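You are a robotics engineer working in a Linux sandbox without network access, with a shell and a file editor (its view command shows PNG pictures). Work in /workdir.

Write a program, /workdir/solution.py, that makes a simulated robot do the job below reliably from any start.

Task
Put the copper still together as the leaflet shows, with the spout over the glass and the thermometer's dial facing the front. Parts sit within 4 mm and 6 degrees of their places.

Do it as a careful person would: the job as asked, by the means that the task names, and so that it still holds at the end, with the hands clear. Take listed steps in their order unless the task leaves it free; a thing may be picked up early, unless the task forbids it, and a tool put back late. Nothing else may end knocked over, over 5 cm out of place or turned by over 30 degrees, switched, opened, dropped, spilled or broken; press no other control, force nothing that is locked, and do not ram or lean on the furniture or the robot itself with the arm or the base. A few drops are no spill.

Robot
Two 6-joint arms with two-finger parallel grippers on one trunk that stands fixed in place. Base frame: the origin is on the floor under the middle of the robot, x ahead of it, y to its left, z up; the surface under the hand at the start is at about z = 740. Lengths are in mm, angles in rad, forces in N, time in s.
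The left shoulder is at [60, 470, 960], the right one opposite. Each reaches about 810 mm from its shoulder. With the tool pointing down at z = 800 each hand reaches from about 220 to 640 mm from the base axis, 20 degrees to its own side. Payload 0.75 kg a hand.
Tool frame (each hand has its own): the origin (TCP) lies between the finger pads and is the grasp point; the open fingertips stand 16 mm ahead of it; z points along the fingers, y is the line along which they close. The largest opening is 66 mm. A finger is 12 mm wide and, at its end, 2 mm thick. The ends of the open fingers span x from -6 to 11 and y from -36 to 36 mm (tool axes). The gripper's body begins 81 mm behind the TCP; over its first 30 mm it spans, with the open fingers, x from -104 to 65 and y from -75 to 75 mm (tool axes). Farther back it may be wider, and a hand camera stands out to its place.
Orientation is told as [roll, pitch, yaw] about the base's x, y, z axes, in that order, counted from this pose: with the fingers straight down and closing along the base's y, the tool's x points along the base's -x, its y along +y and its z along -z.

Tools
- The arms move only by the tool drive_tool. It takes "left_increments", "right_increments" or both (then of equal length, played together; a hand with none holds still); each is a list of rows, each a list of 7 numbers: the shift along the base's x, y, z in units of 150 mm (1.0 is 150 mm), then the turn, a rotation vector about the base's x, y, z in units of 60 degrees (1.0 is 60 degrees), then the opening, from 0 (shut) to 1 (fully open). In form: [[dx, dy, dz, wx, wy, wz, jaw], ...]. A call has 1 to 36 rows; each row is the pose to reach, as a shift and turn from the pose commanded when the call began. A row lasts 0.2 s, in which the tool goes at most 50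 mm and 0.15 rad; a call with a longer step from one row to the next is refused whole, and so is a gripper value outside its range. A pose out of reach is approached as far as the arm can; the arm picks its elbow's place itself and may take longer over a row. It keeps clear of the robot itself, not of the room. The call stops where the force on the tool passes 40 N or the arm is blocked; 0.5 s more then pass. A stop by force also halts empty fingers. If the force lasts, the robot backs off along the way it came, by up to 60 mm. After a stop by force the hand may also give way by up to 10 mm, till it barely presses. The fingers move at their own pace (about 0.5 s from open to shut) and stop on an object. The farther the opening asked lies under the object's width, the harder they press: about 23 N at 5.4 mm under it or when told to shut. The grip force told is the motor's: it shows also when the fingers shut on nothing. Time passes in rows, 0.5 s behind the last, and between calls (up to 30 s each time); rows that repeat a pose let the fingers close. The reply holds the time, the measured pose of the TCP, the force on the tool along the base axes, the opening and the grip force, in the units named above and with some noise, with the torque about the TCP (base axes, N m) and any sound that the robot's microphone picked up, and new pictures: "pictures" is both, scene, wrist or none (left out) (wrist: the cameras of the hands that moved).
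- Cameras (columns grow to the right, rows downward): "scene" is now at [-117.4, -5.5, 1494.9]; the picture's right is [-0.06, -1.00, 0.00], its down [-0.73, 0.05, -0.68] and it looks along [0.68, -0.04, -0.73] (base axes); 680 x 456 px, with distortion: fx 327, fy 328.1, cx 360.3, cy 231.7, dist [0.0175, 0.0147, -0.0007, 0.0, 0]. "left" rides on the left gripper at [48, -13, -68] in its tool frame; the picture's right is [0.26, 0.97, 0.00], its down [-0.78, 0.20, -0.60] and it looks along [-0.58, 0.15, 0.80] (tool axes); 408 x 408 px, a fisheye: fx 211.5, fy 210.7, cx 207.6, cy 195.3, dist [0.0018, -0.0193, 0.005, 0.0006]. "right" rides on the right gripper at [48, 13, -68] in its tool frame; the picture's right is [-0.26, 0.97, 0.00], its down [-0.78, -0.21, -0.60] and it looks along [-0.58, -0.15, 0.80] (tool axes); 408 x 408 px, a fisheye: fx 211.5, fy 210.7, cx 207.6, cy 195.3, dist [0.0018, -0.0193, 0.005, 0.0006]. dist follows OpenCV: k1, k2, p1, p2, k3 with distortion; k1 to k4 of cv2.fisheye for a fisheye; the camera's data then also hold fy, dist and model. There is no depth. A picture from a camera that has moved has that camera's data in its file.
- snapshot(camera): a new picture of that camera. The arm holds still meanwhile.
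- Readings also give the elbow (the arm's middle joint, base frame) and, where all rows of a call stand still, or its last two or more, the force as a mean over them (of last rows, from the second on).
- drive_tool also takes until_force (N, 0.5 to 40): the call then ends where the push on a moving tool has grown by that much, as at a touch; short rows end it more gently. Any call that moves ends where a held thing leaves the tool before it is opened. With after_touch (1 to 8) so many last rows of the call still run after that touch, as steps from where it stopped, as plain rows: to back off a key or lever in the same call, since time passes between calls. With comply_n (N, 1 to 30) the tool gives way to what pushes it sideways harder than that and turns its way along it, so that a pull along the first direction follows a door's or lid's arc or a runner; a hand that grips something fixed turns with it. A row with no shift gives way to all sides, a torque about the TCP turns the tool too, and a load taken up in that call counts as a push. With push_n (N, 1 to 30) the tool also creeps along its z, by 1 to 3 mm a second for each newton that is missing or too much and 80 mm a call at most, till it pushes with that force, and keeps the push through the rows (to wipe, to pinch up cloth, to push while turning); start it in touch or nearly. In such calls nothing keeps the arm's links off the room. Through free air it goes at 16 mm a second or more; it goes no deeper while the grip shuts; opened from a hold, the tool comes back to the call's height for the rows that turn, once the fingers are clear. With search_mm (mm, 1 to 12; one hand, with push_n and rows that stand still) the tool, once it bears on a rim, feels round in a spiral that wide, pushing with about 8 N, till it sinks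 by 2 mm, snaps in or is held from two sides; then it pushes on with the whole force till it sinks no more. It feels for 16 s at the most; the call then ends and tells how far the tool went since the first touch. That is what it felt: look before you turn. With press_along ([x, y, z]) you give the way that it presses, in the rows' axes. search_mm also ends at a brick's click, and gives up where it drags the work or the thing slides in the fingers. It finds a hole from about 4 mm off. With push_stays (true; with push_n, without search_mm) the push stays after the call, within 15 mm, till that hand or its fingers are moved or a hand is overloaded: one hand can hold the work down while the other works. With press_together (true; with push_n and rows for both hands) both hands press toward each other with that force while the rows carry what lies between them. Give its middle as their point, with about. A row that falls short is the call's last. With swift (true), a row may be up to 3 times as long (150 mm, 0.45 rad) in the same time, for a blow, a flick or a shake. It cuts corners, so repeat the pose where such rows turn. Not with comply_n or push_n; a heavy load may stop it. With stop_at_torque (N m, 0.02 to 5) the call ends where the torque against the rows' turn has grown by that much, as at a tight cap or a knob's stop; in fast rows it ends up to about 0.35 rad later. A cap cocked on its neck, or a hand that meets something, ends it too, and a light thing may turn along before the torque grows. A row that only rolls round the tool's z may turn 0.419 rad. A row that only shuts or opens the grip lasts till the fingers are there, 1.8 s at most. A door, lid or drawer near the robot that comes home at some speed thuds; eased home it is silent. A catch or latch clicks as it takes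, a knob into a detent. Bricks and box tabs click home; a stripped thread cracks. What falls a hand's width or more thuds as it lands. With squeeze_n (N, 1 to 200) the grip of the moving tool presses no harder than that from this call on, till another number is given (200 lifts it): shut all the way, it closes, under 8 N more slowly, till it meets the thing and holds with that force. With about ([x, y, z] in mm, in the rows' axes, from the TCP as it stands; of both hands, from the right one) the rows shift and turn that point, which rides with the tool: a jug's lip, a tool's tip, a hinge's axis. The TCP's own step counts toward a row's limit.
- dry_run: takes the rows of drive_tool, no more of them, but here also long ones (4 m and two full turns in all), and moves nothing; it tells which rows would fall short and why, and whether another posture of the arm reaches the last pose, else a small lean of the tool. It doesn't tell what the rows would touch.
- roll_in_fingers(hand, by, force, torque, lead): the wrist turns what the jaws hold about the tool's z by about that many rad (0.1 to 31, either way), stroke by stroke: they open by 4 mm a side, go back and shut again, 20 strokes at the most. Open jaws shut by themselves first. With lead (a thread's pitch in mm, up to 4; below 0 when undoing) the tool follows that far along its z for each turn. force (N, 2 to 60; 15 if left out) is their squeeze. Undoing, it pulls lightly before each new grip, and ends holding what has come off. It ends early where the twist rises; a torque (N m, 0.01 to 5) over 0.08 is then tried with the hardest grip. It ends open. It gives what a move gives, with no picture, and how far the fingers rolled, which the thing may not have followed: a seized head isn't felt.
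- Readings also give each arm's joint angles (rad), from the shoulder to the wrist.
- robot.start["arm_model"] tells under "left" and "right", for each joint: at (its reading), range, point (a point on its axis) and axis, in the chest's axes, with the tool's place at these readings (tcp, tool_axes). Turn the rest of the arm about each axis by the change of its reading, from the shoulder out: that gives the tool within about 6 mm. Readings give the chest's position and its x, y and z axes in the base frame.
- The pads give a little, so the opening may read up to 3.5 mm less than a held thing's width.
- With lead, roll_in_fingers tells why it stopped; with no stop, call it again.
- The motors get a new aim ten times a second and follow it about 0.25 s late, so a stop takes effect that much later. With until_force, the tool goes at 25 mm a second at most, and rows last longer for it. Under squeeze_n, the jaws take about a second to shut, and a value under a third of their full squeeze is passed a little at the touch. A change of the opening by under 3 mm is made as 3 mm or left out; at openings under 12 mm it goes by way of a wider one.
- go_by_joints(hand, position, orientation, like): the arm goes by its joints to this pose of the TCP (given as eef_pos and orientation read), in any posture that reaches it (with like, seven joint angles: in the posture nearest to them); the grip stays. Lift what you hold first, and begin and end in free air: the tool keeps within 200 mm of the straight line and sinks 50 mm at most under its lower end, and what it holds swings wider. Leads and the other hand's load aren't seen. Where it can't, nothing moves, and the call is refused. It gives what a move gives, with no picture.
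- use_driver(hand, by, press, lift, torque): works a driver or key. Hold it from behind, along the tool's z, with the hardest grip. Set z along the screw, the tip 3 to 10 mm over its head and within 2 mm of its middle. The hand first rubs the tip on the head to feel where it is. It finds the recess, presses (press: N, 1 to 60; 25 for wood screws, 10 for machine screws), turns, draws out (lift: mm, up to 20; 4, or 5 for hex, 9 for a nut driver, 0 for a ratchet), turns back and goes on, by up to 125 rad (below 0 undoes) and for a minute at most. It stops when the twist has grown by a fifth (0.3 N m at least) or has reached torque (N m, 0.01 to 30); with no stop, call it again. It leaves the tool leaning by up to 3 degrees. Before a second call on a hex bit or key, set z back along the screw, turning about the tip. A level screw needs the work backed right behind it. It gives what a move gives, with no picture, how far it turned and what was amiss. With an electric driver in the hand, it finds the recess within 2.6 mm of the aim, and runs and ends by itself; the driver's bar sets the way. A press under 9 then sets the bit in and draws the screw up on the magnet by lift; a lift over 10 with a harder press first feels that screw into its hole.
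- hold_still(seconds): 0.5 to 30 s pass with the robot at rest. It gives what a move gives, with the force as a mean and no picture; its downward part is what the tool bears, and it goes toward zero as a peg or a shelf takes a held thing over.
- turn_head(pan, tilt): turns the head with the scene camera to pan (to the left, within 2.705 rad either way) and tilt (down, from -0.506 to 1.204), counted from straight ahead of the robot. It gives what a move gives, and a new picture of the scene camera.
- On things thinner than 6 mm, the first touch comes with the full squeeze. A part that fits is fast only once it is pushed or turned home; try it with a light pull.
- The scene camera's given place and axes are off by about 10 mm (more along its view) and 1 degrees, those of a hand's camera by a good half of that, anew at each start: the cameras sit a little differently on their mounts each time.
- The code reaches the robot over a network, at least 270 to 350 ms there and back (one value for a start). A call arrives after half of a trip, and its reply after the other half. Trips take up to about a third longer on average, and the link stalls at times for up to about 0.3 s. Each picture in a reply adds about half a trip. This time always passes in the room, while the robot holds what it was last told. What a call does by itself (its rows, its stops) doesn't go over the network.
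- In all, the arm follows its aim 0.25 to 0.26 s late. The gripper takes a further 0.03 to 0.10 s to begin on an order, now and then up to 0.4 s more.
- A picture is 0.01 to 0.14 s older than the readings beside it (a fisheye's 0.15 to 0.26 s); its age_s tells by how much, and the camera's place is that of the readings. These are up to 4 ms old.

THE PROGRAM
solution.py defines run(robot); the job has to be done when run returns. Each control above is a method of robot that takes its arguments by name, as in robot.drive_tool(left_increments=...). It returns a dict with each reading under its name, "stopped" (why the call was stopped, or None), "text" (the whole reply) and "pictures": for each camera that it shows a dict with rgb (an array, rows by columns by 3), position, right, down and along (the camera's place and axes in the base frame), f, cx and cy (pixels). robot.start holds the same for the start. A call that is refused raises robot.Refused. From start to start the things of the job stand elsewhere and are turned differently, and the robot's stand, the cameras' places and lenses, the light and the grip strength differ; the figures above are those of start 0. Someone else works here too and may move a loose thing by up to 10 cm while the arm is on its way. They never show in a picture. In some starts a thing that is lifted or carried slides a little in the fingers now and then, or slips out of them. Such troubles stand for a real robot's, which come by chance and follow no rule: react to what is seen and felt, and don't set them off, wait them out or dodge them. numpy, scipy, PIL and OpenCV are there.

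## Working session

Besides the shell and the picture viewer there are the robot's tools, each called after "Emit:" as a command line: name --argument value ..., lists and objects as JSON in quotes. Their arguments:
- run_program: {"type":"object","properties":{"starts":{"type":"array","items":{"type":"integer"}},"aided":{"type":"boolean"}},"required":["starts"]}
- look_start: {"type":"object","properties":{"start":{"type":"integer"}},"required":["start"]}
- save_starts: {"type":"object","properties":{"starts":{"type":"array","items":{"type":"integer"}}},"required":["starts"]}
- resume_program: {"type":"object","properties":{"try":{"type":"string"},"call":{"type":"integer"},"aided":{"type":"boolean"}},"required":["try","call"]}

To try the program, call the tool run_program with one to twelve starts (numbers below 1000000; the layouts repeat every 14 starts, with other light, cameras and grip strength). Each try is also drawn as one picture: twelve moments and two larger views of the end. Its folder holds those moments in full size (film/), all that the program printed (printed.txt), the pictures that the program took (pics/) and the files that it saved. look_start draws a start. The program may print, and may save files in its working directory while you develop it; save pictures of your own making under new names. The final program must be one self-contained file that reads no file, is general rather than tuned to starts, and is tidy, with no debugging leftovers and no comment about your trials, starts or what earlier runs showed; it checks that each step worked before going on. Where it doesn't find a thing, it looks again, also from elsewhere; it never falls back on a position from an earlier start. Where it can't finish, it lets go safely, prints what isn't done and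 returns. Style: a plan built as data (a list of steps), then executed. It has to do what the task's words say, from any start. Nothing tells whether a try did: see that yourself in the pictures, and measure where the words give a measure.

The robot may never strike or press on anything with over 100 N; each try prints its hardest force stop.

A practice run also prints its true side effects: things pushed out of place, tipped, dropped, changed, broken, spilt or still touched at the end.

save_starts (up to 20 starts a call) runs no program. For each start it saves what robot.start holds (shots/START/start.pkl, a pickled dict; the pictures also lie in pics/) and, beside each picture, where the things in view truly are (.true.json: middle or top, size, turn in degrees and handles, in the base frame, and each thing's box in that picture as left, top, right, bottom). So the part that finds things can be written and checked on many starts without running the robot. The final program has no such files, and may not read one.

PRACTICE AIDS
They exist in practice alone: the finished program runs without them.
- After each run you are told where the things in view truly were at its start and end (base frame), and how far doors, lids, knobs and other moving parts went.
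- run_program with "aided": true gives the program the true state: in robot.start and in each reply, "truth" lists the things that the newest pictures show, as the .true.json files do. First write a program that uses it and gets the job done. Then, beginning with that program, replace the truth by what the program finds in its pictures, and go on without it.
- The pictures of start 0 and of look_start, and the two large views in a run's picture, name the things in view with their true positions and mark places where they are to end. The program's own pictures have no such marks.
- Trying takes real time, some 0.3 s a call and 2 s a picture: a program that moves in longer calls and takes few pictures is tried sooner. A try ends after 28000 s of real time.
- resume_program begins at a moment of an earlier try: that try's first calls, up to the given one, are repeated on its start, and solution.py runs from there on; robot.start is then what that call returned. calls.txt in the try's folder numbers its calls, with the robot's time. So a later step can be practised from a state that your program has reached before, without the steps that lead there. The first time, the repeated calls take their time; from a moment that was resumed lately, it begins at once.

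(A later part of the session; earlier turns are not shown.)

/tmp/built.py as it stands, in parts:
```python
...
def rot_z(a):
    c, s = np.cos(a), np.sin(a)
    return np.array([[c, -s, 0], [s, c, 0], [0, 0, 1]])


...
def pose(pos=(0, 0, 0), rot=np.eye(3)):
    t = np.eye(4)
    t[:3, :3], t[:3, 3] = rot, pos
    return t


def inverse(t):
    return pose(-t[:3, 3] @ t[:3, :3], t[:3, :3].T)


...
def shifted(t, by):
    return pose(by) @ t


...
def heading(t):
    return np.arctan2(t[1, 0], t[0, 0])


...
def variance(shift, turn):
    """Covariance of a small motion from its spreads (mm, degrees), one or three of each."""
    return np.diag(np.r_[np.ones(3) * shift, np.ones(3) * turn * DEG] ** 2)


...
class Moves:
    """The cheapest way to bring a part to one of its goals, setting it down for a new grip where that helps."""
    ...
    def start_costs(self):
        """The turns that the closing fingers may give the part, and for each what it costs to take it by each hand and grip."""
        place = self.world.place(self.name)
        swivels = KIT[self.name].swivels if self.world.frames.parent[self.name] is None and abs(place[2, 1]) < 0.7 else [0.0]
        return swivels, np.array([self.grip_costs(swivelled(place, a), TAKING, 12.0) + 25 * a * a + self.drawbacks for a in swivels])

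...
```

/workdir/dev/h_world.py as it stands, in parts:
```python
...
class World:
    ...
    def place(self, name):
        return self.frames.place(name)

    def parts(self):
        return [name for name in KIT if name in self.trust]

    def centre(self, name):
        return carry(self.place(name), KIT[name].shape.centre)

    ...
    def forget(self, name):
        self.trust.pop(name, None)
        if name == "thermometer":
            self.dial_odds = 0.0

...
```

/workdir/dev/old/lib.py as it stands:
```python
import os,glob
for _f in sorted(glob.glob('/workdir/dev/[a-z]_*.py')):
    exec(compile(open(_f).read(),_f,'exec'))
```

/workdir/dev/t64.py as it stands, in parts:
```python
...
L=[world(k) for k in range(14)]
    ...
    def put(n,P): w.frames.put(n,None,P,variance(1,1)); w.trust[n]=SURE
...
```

```bash
cd /workdir/dev; cat k_run.py; cat d_parts.py
```

```text
# ---------------------------------------------------------------- the job

MOST_ATTEMPTS = 16
MOST_OFF, MOST_ASKEW = 3.5, 5 * DEG


class Survey:
    text = "find the base and the parts"

    @staticmethod
    def done(worker):
        return worker.world.table is not None

    @staticmethod
    def attempt(worker):
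        worker.survey()


class Seat:
    """One step of the leaflet: a part, its place on the base, the turns of it that are as good,
    and the part that covers it later."""

    def __init__(self, name, at, entry, turns=1, mates=(), loose=False, under=None):
        self.name, self.text, self.under = name, f"put the {name} in its place", under
        self.needed = [name, "base", *(other for _, other, _ in mates)]
        station = Station("base", pose(at), entry, mates, loose)
        self.goals = [station.turned(k * 2 * np.pi / turns) for k in range(turns)]

    def done(self, worker):
        world = worker.world
        if any(world.trust.get(name) != SURE for name in self.needed) or world.frames.parent[self.name] in HANDS:
            return False
        place, goal = world.frames.between(self.name, "base"), self.goals[0]
        sideways, high = goal.miss(world, world.place(self.name))
        tilt, turn = np.arccos(min(place[2, 2], 1)), wrap(heading(place), 2 * np.pi / len(self.goals)) * (len(self.goals) < ROUND)
        dev_check(self.name, f"{sideways:.1f} {high:.1f} mm tilt {tilt / DEG:.1f} turn {turn / DEG:.1f}")  # DEV
        patience = max(worker.seatings[self.name] - (6 if goal.loose else 1), 0)
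        if goal.loose:
            apart = np.hypot(*(world.frames.between(self.name, "pipe") - WELL)[:2, 3])
            dev_check("lean", f"apart {apart:.2f}")  # DEV
            neat = apart < 1.7 + 0.3 * patience and max(tilt, abs(turn)) < (3.1 + 0.5 * patience) * DEG
            return neat and max(sideways, abs(high)) < MOST_OFF
        neat = gap(place, goal.local)[0] < MOST_OFF + 0.4 * patience and abs(turn) < (3 + 0.7 * patience) * DEG
        fits = max(sideways, abs(high)) < MOST_OFF and max(tilt, abs(turn)) < MOST_ASKEW
        return fits and (neat or self.topmost(world) is not self) or world.roofed(self.name)

    def topmost(self, world):
        """The step whose part has to come off before this one's can be moved; this step if none."""
        above = next((step for step in PLAN if isinstance(step, Seat) and step.name == self.under), None)
        if above and above.name in world.trust and above.goals[0].miss(world, world.place(above.name))[0] < 25:
            return above.topmost(world)
        return self

    def attempt(self, worker):
        world = worker.world
        if world.frames.parent.get(self.name) == "base" and self.name not in worker.confirmed:
            world.doubt(self.name)
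        if self.name not in map(world.held, HANDS) or any(world.trust.get(name) != SURE for name in self.needed):
            worker.put_away()
            worker.account(*self.needed)
            if next_step(worker) is not self:
                return
        top, goal = self.topmost(world), self.goals[0]
        if top is not self:
            worker.bring(top.name, table_stations(world, top.name))
        elif goal.loose and world.frames.parent[self.name] not in HANDS and max(goal.miss(world, world.place(self.name))) < MOST_OFF + 2:
            worker.turn_in_place(self.name, goal)
        else:
            turned = [goal.turned(a, REGRIP_COST + abs(a)) for a in np.arange(-150, 181, 30) * DEG if goal.loose and a]
            worker.bring(self.name, self.goals + turned, lambda: table_stations(world, self.name))


class Inspect:
    text = "check the whole still"

    @staticmethod
    def done(worker):
        return worker.inspected

    @staticmethod
    def attempt(worker):
        world, tried = worker.world, []
        for point, distance in (((-85, 0, 90), 170), ((90, 0, 70), 170), ((-40, 0, 240), 130)):
            hand = worker.view(carry(world.place("base"), point), distance, tried, np.outer((1, -1), world.place("base")[:3, 1]))
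            if hand:
                world.look(hand)
        worker.inspected = True


PLAN = [
    Survey,
    Seat("burner", (-85, 0, 16.3), 4, ROUND, under="trivet"),
    Seat("trivet", (-85, 0, 8.2), 8, 3, under="pot"),
    Seat("pot", (-85, 0, 58), 8, 2, [((0, 0, 0), "trivet", (0, 0, 50))], under="head"),
    Seat("head", (-85, 0, 134), 12, ROUND, [((0, 0, 11.6), "pot", (0, 0, 87.6))], under="pipe"),
    Seat("glass", (131.3, 0, 16.3), 4, ROUND, under="bucket"),
    Seat("bucket", (55.1, 0, 72.6), 6, under="pipe"),
    Seat("pipe", (-15, 0, 164), 12, 1, [((-PIN_X, 0, 48.2), "head", (0, 0, 77.9)), ((PIN_X, 0, 12.2), "bucket", (0, 0, 103.6))],
         under="thermometer"),
    Seat("thermometer", (-55, 0, 280), 13, 1, [((0, 0, -20.8), "pipe", (-40, 0, 95.4))], loose=True),
    Inspect,
]


def next_step(worker):
    return next((step for step in PLAN if not step.done(worker)), None)


def run(robot):
    worker = Worker(robot)
    worker = dev_resume(worker)  # DEV
    attempts = dict.fromkeys(PLAN, 0)
    while step := next_step(worker):
        if attempts[step] == MOST_ATTEMPTS:
            break
        attempts[step] += 1
        dev_checkpoint(worker, step)  # DEV
        try:
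            step.attempt(worker)
        except (Hitch, robot.Refused) as hitch:
            note("HITCH", hitch)  # DEV
            worker.shun_poses()
            print(f"While trying to {step.text}: {hitch}")
    for action in (worker.put_away, lambda: worker.park(*HANDS)):
        try:
            action()
        except (Hitch, robot.Refused) as hitch:
            print(hitch)
    for step in PLAN:
        if not step.done(worker):
            print("Not done:", step.text)


# ---------------------------------------------------------------- the gripper

FINGERTIP, MAX_OPENING = 16.0, 66.0
TAKING, LEAVING = 16.0, 8.0  # how much wider than a part the jaws are opened
FULL_SQUEEZE, LIGHT_SQUEEZE = 200, 3
FINGERS_AT = np.array([2.5, 0.0, 0.0])  # the gripper's frame, midway along the fingertips' width, from the TCP
PINCH = pose((0, 0, FINGERTIP - 6))
LENS_AT = np.array([45.5, 0.0, -68.0])
PALM = Shape(box("robot", (-106, 63), (-75, 75), (-125, -81)), box("robot", (-60, 45), (-45, 45), (-230, -125)),
             box("robot", (40, 68), (-30, 30), (-81, -72)))
PLATFORM = Shape(box("robot", (-100, 170), (-560, 560), (TABLE_Z, 880)))


@functools.lru_cache(32)
def jaws(width):
    """The two fingers in the gripper's frame."""
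    blade = [(-5.3, 0, 16), (5.3, 0, 16), (-8.5, 2, 16), (4.4, 2, 16),
             (-31, 6.9, -58), (26.4, 6.9, -58), (-19, 31.3, -58), (20.2, 31.3, -58)]
    root = [(x, y, z) for x, z in ((15, -44), (28, -55), (28, -62), (22, -80), (-12, -80), (-12, -50)) for y in (7, 28)]
    pieces = []
    for side, (corners, sharp_from) in itertools.product((1, -1), ((blade, -38), (root, 0))):
        piece = block("robot", (np.array(corners) + (0, width / 2, 0)) * (1, side, 1))
        piece.creases = piece.creases[piece.creases[:, 0, 2] > sharp_from]
        pieces.append(piece)
    return Shape(*pieces)


@functools.lru_cache(32)
def gripper_points(width):
    """Points on the gripper, densest at the fingertips, and the extra room that each should have."""
    fine, coarse = jaws(width).cloud(5.0)[0], jaws(width).cloud(10.0)[0]
    points = np.r_[fine[fine[:, 2] > -15], coarse[coarse[:, 2] <= -15], PALM.cloud(24.0)[0]]
    return points, np.minimum(0.07 * (FINGERTIP - points[:, 2]), 10)


def opening_for(width, slack):
    return np.minimum(np.round(width) + slack, MAX_OPENING)


def pinches(centre, axis, width, closing, beyond=7.0, drawback=0.0, step=8):
    """Grips that close along `closing`, lean by every angle to `axis` and reach that far beyond `centre`."""
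    grips = []
    for side, lean in itertools.product((1, -1), np.arange(0, 360, step) * DEG):
        y = side * unit(closing)
        z = rot_exp(lean * y) @ -unit(axis)
        grips.append((pose(np.array(centre) + (beyond - FINGERTIP) * z, np.c_[np.cross(y, z), y, z]), width, drawback))
    return grips


def bar_pinches(centre, axis, width, beyond=7.0, drawback=0.0):
    closings = [rot_exp(a * unit(axis)) @ (0, 1, 0) for a in np.arange(0, 180, 10) * DEG]
    return [grip for closing in closings for grip in pinches(centre, axis, width, closing, beyond, drawback)]


# ---------------------------------------------------------------- the kit

ROUND = 36
LEG_ANGLES = np.array([90, 210, 330]) * DEG
PIN_X = 70.15


class Part:
    """A thing's shape, its symmetry about its own z, its grips, the other sides that it can rest on,
    the points on or under it that the hand's camera should see while it is held, how far closing fingers may turn it,
    the frame about whose z it can turn almost unseen, and the side from which that turn shows best."""

    def __init__(self, pieces, symmetry=1, pinches=(), downs=(), marks=(), swivel=0, axis=None, telltale=None):
        self.shape, self.symmetry, self.pinches, self.marks = Shape(*pieces), symmetry, pinches, np.array(marks, float)
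        self.swivels, self.axis, self.telltale = np.unique([-swivel, 0, swivel]) * DEG, axis, telltale
        self.cloud, self.paint = self.shape.cloud(np.clip(self.shape.radius / 22, 1.5, 3.5))
        self.coarse = self.cloud[thin_out(self.cloud, np.clip(self.shape.radius / 8, 4, 10))]
        self.rests = [self.resting(down) for down in ((0, 0, -1), *downs)]

    def grips(self):
        """Poses of the gripper in the part's frame that leave it room, with their widths and drawbacks."""
        places, widths, drawbacks = (np.array(column) for column in zip(*self.pinches))
        room = np.full(len(places), FAR)
        for width in np.unique(widths):
            some = widths == width
            for opening in (opening_for(width, LEAVING), opening_for(width, TAKING)):
                points, pad = gripper_points(opening)
                room[some] = np.minimum(room[some], (self.shape.distance(carry_all(places[some], points)) - pad / 2).min(1))
        places, widths, drawbacks = places[room > 1.2], widths[room > 1.2], drawbacks[room > 1.2]
        return places, widths, drawbacks, np.array([self.hidden(place, width) for place, width in zip(places, widths)])

    def hidden(self, grip, width):
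        """The share of the marks that the camera can't see in this grip."""
        if not len(self.marks):
            return 0.0
        eye = carry(grip, LENS_AT)
        rays = unit(self.marks - eye)
        depth = cast_all([(self.shape, np.eye(4)), (jaws(round(width)), grip)], eye, rays)[0]
        return np.mean((depth < np.linalg.norm(self.marks - eye, axis=1) - 10) | (rays @ unit(grip[:3, 3] - eye) < 0.62))

    def likest(self, place, other):
        """The pose that looks the same as `place` and is turned most like `other`."""
        turn = place[:3, :3].T @ other[:3, :3]
        spin = np.arctan2(turn[1, 0] - turn[0, 1], turn[0, 0] + turn[1, 1])
        return place @ pose(rot=rot_z(spin if self.symmetry == ROUND else spin - wrap(spin, 2 * np.pi / self.symmetry)))

    def turns(self, place, step):
        """The turns about the vertical, that many degrees apart, that make the part look different."""
        return np.arange(0, 360 / (self.symmetry if place[2, 2] > 0.95 else 1), step) * DEG

    def tumbles(self):
        """The part on the table as it may lean on something after a fall: with every side down, but not balanced on its top."""
        spins = lambda tilt: np.linspace(0, 2 * np.pi / self.symmetry, int(16 * np.sin(tilt) / self.symmetry) + 1, False)
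        places = [self.resting(around(spin, np.sin(tilt), -np.cos(tilt))) for tilt in np.arange(0, 181, 20) * DEG for spin in spins(tilt)]
        height = lambda place: carry(place, self.cloud)[:, 2].mean()
        return [place for place in places if place[2, 2] > -0.85 or height(place) < height(places[0])]

    def resting(self, down):
        rot = turn_onto(down, -UP)
        return pose((0, 0, TABLE_Z - np.min(self.shape.faces @ rot[2])), rot)


def wall_pinches(radius, z, width, angles, beyond, drawback=0.0):
    return [grip for a in angles for grip in pinches(around(a, radius, z), UP, width, around(a), beyond, drawback)]


def make_base():
    holes = [lathe(("pit", (0, 16.2), (5, 16.3)), ("pit", (0, 16.4))).at(pose(around(a, 53.2) - (85, 0, 0)))
             for a in LEG_ANGLES]
    pedestal = lathe(("iron", (0, 16.3), (23.9, 16.3)), ("iron", (23.9, 17)), ("iron", (7.7, 32.5)),
                     ("iron", (7.7, 68.7)), ("iron", (44.8, 68.7)), ("iron", (44.8, 79.3)),
                     ("iron", (41.3, 79.3)), ("iron", (41.3, 73)), ("iron", (0, 73)))
    return Part([box("walnut", (-165.1, 165.1), (-72.1, 72.1), (0, 16.3)), *holes, pedestal.at(pose((55.1, 0, 0))),
                 hoop("brass", 27.2, 3.2, (-85, 0, 19)), hoop("brass", 19.8, 3.2, (131.3, 0, 19))])


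def make_burner():
    body = lathe(("brass", (0, 0), (23.95, 0)), ("brass", (23.95, 16.7)), ("brass", (5.4, 25.1)),
                 ("brass", (5.4, 29.9)), ("brass", (3.2, 29.9)), ("steel", (3.2, 34)), ("steel", (0, 34)))
    grips = bar_pinches((0, 0, 13), UP, 47.9, 4.5) + bar_pinches((0, 0, 17), UP, 47.9, 5.5, 1.5)
    return Part([body], ROUND, grips + bar_pinches((0, 0, 31), UP, 12.0, 2.0, 5.0), [(1, 0, 0)])


def make_trivet():
    band = lathe(("iron", (46.3, 42), (50.1, 42)), ("iron", (50.1, 57.6)), ("iron", (46.3, 57.6)),
                 ("iron", (46.3, 42)), ("iron", (46.4, 42)))
    legs = [rod("iron", 3.55, 0, 54.5).at(pose(around(a, 53.4))) for a in LEG_ANGLES]
    angles = (LEG_ANGLES[:, None] + np.arange(24, 97, 12) * DEG).ravel()
    grips = wall_pinches(48.2, 51, 3.8, angles, 7.0) + wall_pinches(48.2, 47, 3.8, angles, 4.0, 2.0)
    grips += [grip for a in LEG_ANGLES for grip in pinches(around(a, 53.4, 24), UP, 7.1, around(a + 90 * DEG), 6.0, 4.0)]
    return Part([band, *legs], 3, grips, [(0, -0.95, -0.29)])


def make_pot():
    body = lathe(("copper", (0, 0), (36.5, 0)),
                 ("copper", (53.3, 6.7), (60.85, 32), (57.15, 50), (42.4, 64.9), (26.5, 70.5)),
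                 ("copper", (26.5, 87.6)), ("copper", (23.2, 87.6)), ("hollow", (23.2, 60)), ("hollow", (0, 60)))
    loop = rounded([(50, -18.2, 45.15), (78.85, -18.2, 58.35), (78.85, 18.2, 58.35), (50, 18.2, 45.15)], 14.7)
    handles = [tube("brass", 2.75, loop, (-13.2, 0, 28.85)).at(pose(rot=rot_z(a))) for a in (0, np.pi)]
    return Part([body, *handles], 2, bar_pinches((0, 0, 81), UP, 52.6, 6), axis=np.eye(4), telltale=(0, 0, 1))


def make_head():
    body = lathe(("copper", (0, 0), (21.1, 0)), ("copper", (21.1, 18.9)),
                 ("copper", (38.4, 20), (44.1, 30), (37.2, 42), (20, 52), (11.7, 60.3)))
    return Part([body, socket(10.5, 6.45, 60.3, 77.9)], ROUND, bar_pinches((0, 0, 70), UP, 21), [(0.76, 0, -0.65)],
                [around(a, 60, -45) for a in np.arange(0, 360, 30) * DEG])


def make_glass():
    body = lathe(("glass", (0, 0), (16.5, 0)), ("glass", (19.7, 46)), ("glass", (18.2, 46)),
                 ("glass", (15, 5)), ("glass", (0, 5)))
    grips = bar_pinches((0, 0, 39), UP, 39) + wall_pinches(17.2, 48, 7.0, np.arange(0, 360, 10) * DEG, 6.3, 2.0)
    return Part([body, hoop("cobalt", 18.8, 2.8, (0, 0, 47.1))], ROUND, grips)


def make_bucket():
    body = lathe(("copper", (0, 0), (39.3, 0)), ("copper", (40.5, 82.3)), ("copper", (36.7, 82.3)),
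                 ("hollow", (36.7, 50)), ("hollow", (0, 50)))
    spout = tube("copper", 3.4, rounded([(36, 0, 16.1), (72.3, 0, 14.7), (77.9, 0, 3.1)], 5))
    return Part([body, hoop("copper", 38.8, 3.7, (0, 0, 82.3)), socket(10.65, 6.35, 82.2, 103.6), spout],
                1, bar_pinches((0, 0, 95), UP, 21.2) + bar_pinches((0, 0, 101), UP, 21.2, 6.0, 4.0),
                marks=[(55, 0, 16), (72, 0, 15)], axis=np.eye(4), telltale=(0.6, 0, 0.8))


def make_pipe():
    neck = [(-70.2, 54), (-70.1, 64), (-65, 73), (-53, 75.6), (-40, 74.6), (-10, 68.3), (20, 60.4), (48, 51.7),
            (61.1, 45.6), (68.9, 36), (70.2, 26), (70.2, 17.7)]
    ends = [lathe(round_end("brass", 5.45, z - 0.8), ("brass", (5.45, z + 12.4)), ("brass", (8.9, z + 12.4)),
                  ("brass", (8.9, z + 18.1)), ("brass", (0, z + 18.1))).at(pose((x, 0, 0)))
            for x, z in ((PIN_X, 0), (-PIN_X, 36.2))]
    grips = bar_pinches((-3, 0, 66.5), unit((1, 0, -0.255)), 11.9, 9) + bar_pinches((-40, 0, 89), UP, 13.3, 3.5, 1.0)
    grips += pinches((-3, 0, 66.5), (0, 1, 0), 11.9, (0.25, 0, 0.97), 3.5, 3.0) + pinches((-40, 0, 89), UP, 13.3, (1, 0, 0), 0.5, 3.0)
    return Part([tube("copper", 5.95, [(x, 0, z) for x, z in neck]), *ends, socket(6.65, 2.85, 72, 95.4).at(pose((-40, 0, 0)))],
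                1, grips, [(0, 1, 0), (0, -1, 0)], [(PIN_X, 0, 14), (-PIN_X, 0, 50)], axis=pose((-3, 0, 66.5), rot_y(104.3 * DEG)))


def make_thermometer():
    bevel = [(17.2, 2), (17.2, 4.9), (16.85, 5.75), (16, 6.1)]
    case = lathe(("steel", (0, -6.1), (16, -6.1)), ("chrome", *((r, -z) for r, z in bevel[-2::-1]), *bevel), ("steel", (0, 6.1)))
    stem = lathe(round_end("chrome", 2.1, -34), ("chrome", (2.1, -16)), ("chrome", (0, -16)))
    grips = pinches((0, 0, 0), UP, 11.4, (0, 1, 0), 5) + pinches((0, 0, 0), UP, 11.4, (0, 1, 0), -5, 1.0, 4)
    for a, beyond in itertools.product(np.arange(-60, 61, 15) * DEG, (2.0, 0.3)):
        grips += pinches((0, 0, 0), (0, 1, 0), 33.4, (np.cos(a), 0, np.sin(a)), beyond, 0.9 + a * a - 0.3 * beyond)
    return Part([case.at(pose(rot=rot_x(90 * DEG))), stem], 2, grips,
                [(0, 1, 0), (0, -1, 0), (0.89, 0, -0.46), (-0.89, 0, -0.46)], [(0, 0, z) for z in (-33, -29, -25)], 14,
                axis=pose(rot=rot_x(90 * DEG)))


def make_holder():
    return Part([box("pine", (-117.6, 117.6), (-32, 32), (0, 23.5)), box("pine", (-113.9, -81.9), (-16, 16), (23.5, 59.5))])


def make_leaflet():
    return Part([block("paper", [(x + d, y, z) for x, z in ((0, 0), (120, 270)) for y in (-210, 210) for d in (0, 3)])])


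KIT = {"leaflet": make_leaflet(), "base": make_base(), "pot": make_pot(), "bucket": make_bucket(), "head": make_head(),
       "holder": make_holder(), "burner": make_burner(), "glass": make_glass(), "trivet": make_trivet(),
       "pipe": make_pipe(), "thermometer": make_thermometer()}
```

```bash
cd /workdir/dev; cat t64.py t39.py t63.py
```

```text
# offline feasibility on made-up layouts like the known ones: t64.py first last
from t38 import *
import io
L=[world(k) for k in range(14)]
def made_up(seed):
    r=np.random.default_rng(seed); w=World(R(0)); src=lambda:L[r.integers(14)]
    def free(n,P): return room_at(carry(P,KIT[n].coarse*(1,1,1))[None]+(0,0,0),0,[o for o in w.obstacles() if o[0] is not KIT['pipe'].shape or n!='holder'] )
    def clear(n,P,gapmm):
        pts=carry(P,KIT[n].coarse); return all(s.distance(carry(inverse(Q),pts)).min()>gapmm and np.linalg.norm((carry(Q,s.centre)-carry(P,KIT[n].shape.centre))[:2])>30 for s,Q in w.obstacles())
    def put(n,P): w.frames.put(n,None,P,variance(1,1)); w.trust[n]=SURE
    put('leaflet',pose((r.uniform(714,830),r.uniform(-116,96),TABLE_Z),rot_z(r.uniform(-4,4)*DEG)))
    for n in ('holder','base','pot','bucket','head','trivet','glass','burner','thermometer'):
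        for _ in range(300):
            s=src()
            if n not in s.trust: continue
            P=s.place(n); c=s.centre(n)
            if n=='thermometer' and P[2,3]>780: P=w.perch(n); break
            P=shifted(swivelled(P,r.uniform(-8,8)*DEG if n=='holder' else r.uniform(0,2*np.pi)),(*r.normal(0,15 if n=='holder' else 28,2),0))
            if n!='holder': P=shifted(P,(c-carry(swivelled(P,0),KIT[n].shape.centre)+np.r_[r.normal(0,25,2),0])*(1,1,0))
            if clear(n,P,14 if n=='thermometer' else 24): break
        put(n,P)
        if n=='holder': put('pipe',w.perch('pipe'))
    return w
def moves_for(w,s):
    g=s.goals[0]; return Moves(w,s.name,s.goals+[g.turned(a,REGRIP_COST+abs(a)) for a in np.arange(-150,181,30)*DEG if g.loose and a],lambda:table_stations(w,s.name))
if __name__=='__main__':
  for k in range(int(sys.argv[1]),int(sys.argv[2])):
    w=made_up(k); line=[]
    for s in PLAN[1:-1]:
        DEVS['out']=io.StringIO(); m=moves_for(w,s); c=m.first_grip()
        if c is None:
            st=np.isfinite(m.start_costs()[1]).any(); b=m.blocker(); p=w.centre(s.name)
            line.append(f"{s.name}@{p[0]:.0f},{p[1]:.0f},{p[2]:.0f} {'goal' if st else 'start'} blocker={b}")
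        w.frames.put(s.name,'base',s.goals[0].local,variance(1,1))
    print(k,f"base {w.centre('base')[0]:.0f},{w.centre('base')[1]:.0f}/{heading(w.place('base'))/DEG:.0f}",'; '.join(line) or 'ok',flush=True)
from t38 import *
def why(w,name,hand,swivels=(0,)):
    G,W,Dr,B=KIT[name].grips; rows=[]
    for a in swivels:
        g=swivelled(w.place(name),a*DEG)@G; q=w.joints_for(hand,g); tilt=np.arccos(-g[:,2,2])/DEG
        room=np.minimum(q-JOINT_LOW,JOINT_HIGH-q)
        for k in np.flatnonzero((room.min(1)>-.25)&(tilt<88)):
            pts,pad=gripper_points(opening_for(W[k],TAKING)); c=carry(g[k],pts)
            rs={n:float((KIT[n].shape.distance(carry(inverse(w.place(n)),c))-pad).min()) for n in w.parts() if n!=name}; rs['table']=float((2*(c[:,2]-TABLE_Z)-pad).min())
            L=limbs_at(hand,q[k][None]); rs['limbs']=float(room_at(L,LIMB_RADIUS,w.obstacles(name))[0]); n=min(rs,key=rs.get)
            rows.append((min(rs[n]-2.5,100*(room[k].min()-.025)),f'sw {a} w{W[k]:.0f} tilt {tilt[k]:.0f} joint {room[k].argmin()} {room[k].min():.2f} {n} {rs[n]:.1f} at {pts[np.argmin(2*c[:,2]-pad)]} q {q[k]}'))
    for r in sorted(rows,reverse=True)[:7]: print(' ',round(r[0],1),r[1])
if __name__=='__main__':
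    why(world(4),'burner','left'); print(); w=world(0); why(w,'thermometer','right',(-14,0,14)); print(w.place('leaflet')[:3,3],w.place('thermometer'))
# why no grip in a saved state: t63.py run name
from t39 import *
d=glob.glob('../runs/'+sys.argv[1].replace('_','_start'))[0]; name=sys.argv[2]
for f in sorted(glob.glob(d+'/c*.pkl'))[::-1]:
    worker=pickle.load(open(f,'rb'))[0]; w=worker.world
    if name in w.trust: break
T=pickle.load(open(f,'rb'))[3]; DEVS['truth']=T; DEVS['out']=sys.stdout
print(f,err(name,w.place(name)),w.place(name)[:3], {n:w.centre(n)[:2].round().tolist() for n in w.parts()})
for h in HANDS: print(h); why(w,name,h,KIT[name].swivels/DEG)
```

```bash
cd /workdir/dev; cat t38.py; cat > t65.py <<'E'
from t64 import *
for k,w in enumerate(L):
    b=w.place('base'); print(k,'base %.0f,%.0f/%.0f'%(b[0,3],b[1,3],heading(b)/DEG),' '.join('%s %.0f,%.0f'%(n[:4],*w.centre(n)[:2]) for n in w.parts() if n not in('base','pipe')))
E
timeout 300 python t65.py
```

```text
# offline feasibility of all steps in all layouts, from true poses
from lib import *
import sys,json
class R:
    def __init__(s,k): s.start=pickle.load(open(f'../shots/{k}/start.pkl','rb'))
def layout(k):
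    T={}
    for f in glob.glob(f'../shots/{k}/pics/*.true.json'):
        d=json.load(open(f)); d=d if isinstance(d,list) else d.get('things',d)
        for t in d: T[t['name']]=t
    for r in sorted(glob.glob('../runs/01[4-9]_*')+glob.glob('../runs/02*')):
        if int(r.split('start')[1])%14==k:
            for f in sorted(glob.glob(r+'/w00[1-9].pkl')):
                for t in pickle.load(open(f,'rb'))['truth'].values(): T.setdefault(t['name'],t)
    return T
def world(k):
    w=World(R(k)); T=layout(k)
    for t in T.values():
        if t['name'] in NAMES: n,P=true_pose(t)
        elif 'leaflet' in t['name']: n='leaflet'; P=pose((*t['centre'][:2],TABLE_Z),rot_z((t['yaw']+90)*DEG))@pose((-62,0,0))
        else: continue
        w.frames.put(n,None,P,variance(1,1)); w.trust[n]=SURE
    if 'holder' not in w.trust: w.frames.put('holder',None,w.place('pipe')@inverse(PERCHES['pipe']),variance(1,1)); w.trust['holder']=SURE
    return w
if __name__=='__main__':
  DEVS['out']=open('/dev/null','w')
  import lib,io
  for k in map(int,sys.argv[1:]):
    w=world(k); line=[]; t=time.time()
    for s in PLAN[1:-1]:
        if s.name not in w.trust: line.append(s.name+' ?'); continue
        DEVS['out']=io.StringIO(); g=s.goals[0]; m=Moves(w,s.name,s.goals+[g.turned(a,REGRIP_COST+abs(a)) for a in np.arange(-150,181,30)*DEG if g.loose and a],lambda:table_stations(w,s.name)); c=m.first_grip(); o=DEVS['out'].getvalue().split()
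        if c is None: line.append('BLOCKER '+str(m.blocker()))
        line.append(f"{s.name[:4]} {o[2][0]} {o[4]}"+('' if o[4]==o[6] else '!')+('' if o[4]==o[8][:-1] else '*')+f" w{float(o[10]):.0f} t{o[-1]}")
        w.frames.put(s.name,'base',s.goals[0].local,variance(1,1))
    print(k,'|'.join(line),f'{time.time()-t:.0f}s',flush=True)
0 base 359,-82/87 pot 454,178 buck 442,-356 head 617,353 hold 645,-305 burn 326,295 glas 383,-504 triv 711,192 ther 799,-394
1 base 458,39/-27 pot 462,324 buck 747,-346 head 564,474 hold 613,-273 burn 593,364 glas 419,-256 triv 751,336 ther 609,-367
2 base 452,-56/0 pot 322,326 buck 445,-262 head 725,322 hold 640,-284 burn 623,147 glas 404,-383 triv 526,309 ther 706,-367
3 base 481,89/161 pot 315,359 buck 457,-133 head 756,501 hold 612,-230 burn 552,271 glas 500,-302 triv 581,391 ther 597,-479
4 base 446,-23/174 pot 482,225 buck 516,-263 head 517,395 hold 656,-320 burn 780,299 glas 539,-379 triv 656,232 ther 610,-480
5 base 338,20/90 pot 457,272 buck 348,-241 head 630,454 hold 638,-245 burn 432,481 glas 457,-381 triv 646,229 ther 667,-335
6 base 436,13/10 pot 414,221 buck 408,-232 head 626,455 hold 624,-283 burn 558,316 glas 416,-419 triv 679,274 ther 792,-389
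7 base 423,-60/-160 pot 407,306 buck 493,-321 head 737,382 hold 662,-336 burn 532,132 glas 471,-509 triv 651,236 ther 633,-477
8 base 377,28/-2 pot 440,310 buck 484,-152 head 649,513 hold 650,-213 burn 432,461 glas 544,-252 triv 679,289 ther 642,-344
9 base 451,-3/-151 pot 388,275 buck 323,-254 head 404,523 hold 618,-321 burn 714,337 glas 517,-371 triv 607,231 ther 642,-468
10 base 470,-5/0 pot 410,226 buck 399,-285 head 618,483 hold 596,-283 burn 348,368 glas 515,-407 triv 646,315 ther 650,-432
11 base 351,-121/-76 pot 356,269 buck 628,-50 head 510,298 hold 602,-258 burn 514,487 glas 376,-435 triv 626,106 ther 524,-476
12 base 395,-114/-59 pot 383,198 buck 736,-341 head 613,396 hold 593,-246 burn 449,331 glas 443,-387 triv 589,178 ther 660,-305
13 base 346,-73/-98 pot 329,238 buck 311,-387 head 513,339 hold 647,-280 burn 652,-91 glas 457,-424 triv 618,169 ther 626,-415
```

```bash
cd /workdir/dev; cat > t66.py <<'E'
from t64 import *
for k,w in enumerate(L):
    P=w.place('thermometer'); H=w.place('holder'); l=inverse(H)@P
    print(k,'holder yaw %.0f'%(heading(H)/DEG),'th',P[:3,3].round(),'up %.2f'%P[2,2],'y.z %.2f'%P[2,1],'yaw of own y %.0f'%(np.arctan2(P[1,1],P[0,1])/DEG),'in holder frame',l[:3,3].round(), 'leaflet',w.place('leaflet')[:2,3].round() if 'leaflet' in w.trust else None)
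w=L[0]; name='thermometer'; g=PLAN[-2].goals[0]
for n in ('holder','pipe','leaflet'): w.forget(n)
for rest in KIT[name].rests[:4:1]:
  print('rest',rest[2].round(2))
  for x in (740,760,780,800,815):
    row=''
    for a in range(0,360,15):
        P=pose(rot=rot_z(a*DEG))@rest; P=shifted(P,(x-P[0,3],-394-P[1,3],0)); w.frames.put(name,None,P,variance(1,1))
        c=Moves(w,name).start_costs()[1].min(); row+=' .' if not np.isfinite(c) else ' %d'%min(c/2,9)
    print(x,row,flush=True)
E
timeout 550 python t66.py
```

```text
0 holder yaw -85 th [ 792. -391.  757.] up 0.47 y.z 0.00 yaw of own y -110 in holder frame [ 99. 139.  17.] leaflet None
1 holder yaw -92 th [ 609. -367.  786.] up 1.00 y.z 0.00 yaw of own y -2 in holder frame [94. -1. 46.] leaflet None
2 holder yaw -80 th [ 706. -367.  774.] up 1.00 y.z 0.00 yaw of own y -48 in holder frame [93. 51. 34.] leaflet None
3 holder yaw -93 th [ 597. -472.  757.] up 0.47 y.z 0.00 yaw of own y 177 in holder frame [242.  -2.  17.] leaflet None
4 holder yaw -92 th [ 618. -481.  746.] up 0.00 y.z -1.00 yaw of own y -5 in holder frame [162. -32.   6.] leaflet None
5 holder yaw -72 th [ 667. -335.  786.] up 1.00 y.z 0.00 yaw of own y 18 in holder frame [95. -0. 46.] leaflet None
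6 holder yaw -86 th [ 784. -389.  757.] up 0.47 y.z 0.00 yaw of own y -92 in holder frame [117. 153.  17.] leaflet None
7 holder yaw -108 th [ 628. -484.  746.] up 0.00 y.z 1.00 yaw of own y 58 in holder frame [151.  14.   6.] leaflet None
8 holder yaw -91 th [ 642. -344.  774.] up 1.00 y.z 0.00 yaw of own y 50 in holder frame [131.  -6.  34.] leaflet None
9 holder yaw -107 th [ 635. -473.  746.] up 0.00 y.z 1.00 yaw of own y 38 in holder frame [141.  61.   6.] leaflet None
10 holder yaw -86 th [ 649. -440.  746.] up 0.00 y.z 1.00 yaw of own y 85 in holder frame [161.  42.   6.] leaflet None
11 holder yaw -108 th [ 526. -469.  757.] up 0.47 y.z 0.00 yaw of own y -17 in holder frame [224.  -7.  17.] leaflet None
12 holder yaw -91 th [ 666. -299.  746.] up 0.00 y.z -1.00 yaw of own y 45 in holder frame [52. 74.  6.] leaflet None
13 holder yaw -104 th [ 626. -415.  774.] up 1.00 y.z 0.00 yaw of own y -41 in holder frame [136.  12.  34.] leaflet None
rest [  0.   0.   1. 774.]
740  0 0 0 0 0 0 0 0 0 0 0 0 0 0 0 0 0 0 0 0 0 0 0 0
760  0 0 0 0 0 0 0 0 0 0 0 0 0 0 0 0 0 0 0 0 0 0 0 0
780  0 0 0 0 0 0 0 0 0 0 0 0 0 0 0 0 0 0 0 0 0 0 0 0
800  1 1 1 1 1 1 1 1 1 1 1 1 1 1 1 1 1 1 2 1 1 1 1 1
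815  . 4 5 . . . . . . . . . . 4 5 . . . . . . . . .
rest [ -0.   -1.    0.  746.1]
740  1 1 1 1 1 1 1 1 1 1 1 1 1 1 1 1 1 1 1 1 1 1 1 1
760  . 1 1 1 1 1 1 1 1 1 1 1 1 . 1 1 1 1 1 1 1 1 1 1
780  . 5 2 1 1 1 1 1 1 1 1 2 . . . 1 1 1 1 1 1 1 1 .
800  . . . . . . . . . . . . . . . . . . . . . . . .
815  . . . . . . . . . . . . . . . . . . . . . . . .
rest [  0.    1.    0.  746.1]
740  1 1 1 1 1 1 0 0 1 1 1 1 1 1 1 1 1 1 0 0 1 1 1 1
760  2 4 1 1 1 1 1 1 1 1 1 1 . 1 1 1 1 1 1 1 1 1 1 1
780  . . . 2 1 1 1 1 1 1 2 . . . 2 2 1 1 1 1 1 1 2 2
800  . . . . . . . . . . . . . . . . . . . . . . . .
815  . . . . . . . . . . . . . . . . . . . . . . . .
rest [ -0.9   0.    0.5 757.2]
740  0 0 0 0 1 0 0 0 0 0 0 0 0 0 0 0 0 0 0 0 0 1 0 0
760  0 0 0 1 1 1 1 0 0 0 1 0 0 0 0 1 0 0 0 1 1 1 1 0
780  0 0 1 2 3 2 1 1 1 1 1 0 0 0 1 1 1 1 1 1 2 . 1 1
800  4 4 2 . . . . . . . . 2 2 4 5 . . . 6 . . . . 5
815  . . . . . . . . . . . . . . . . . . . . . . . .
```

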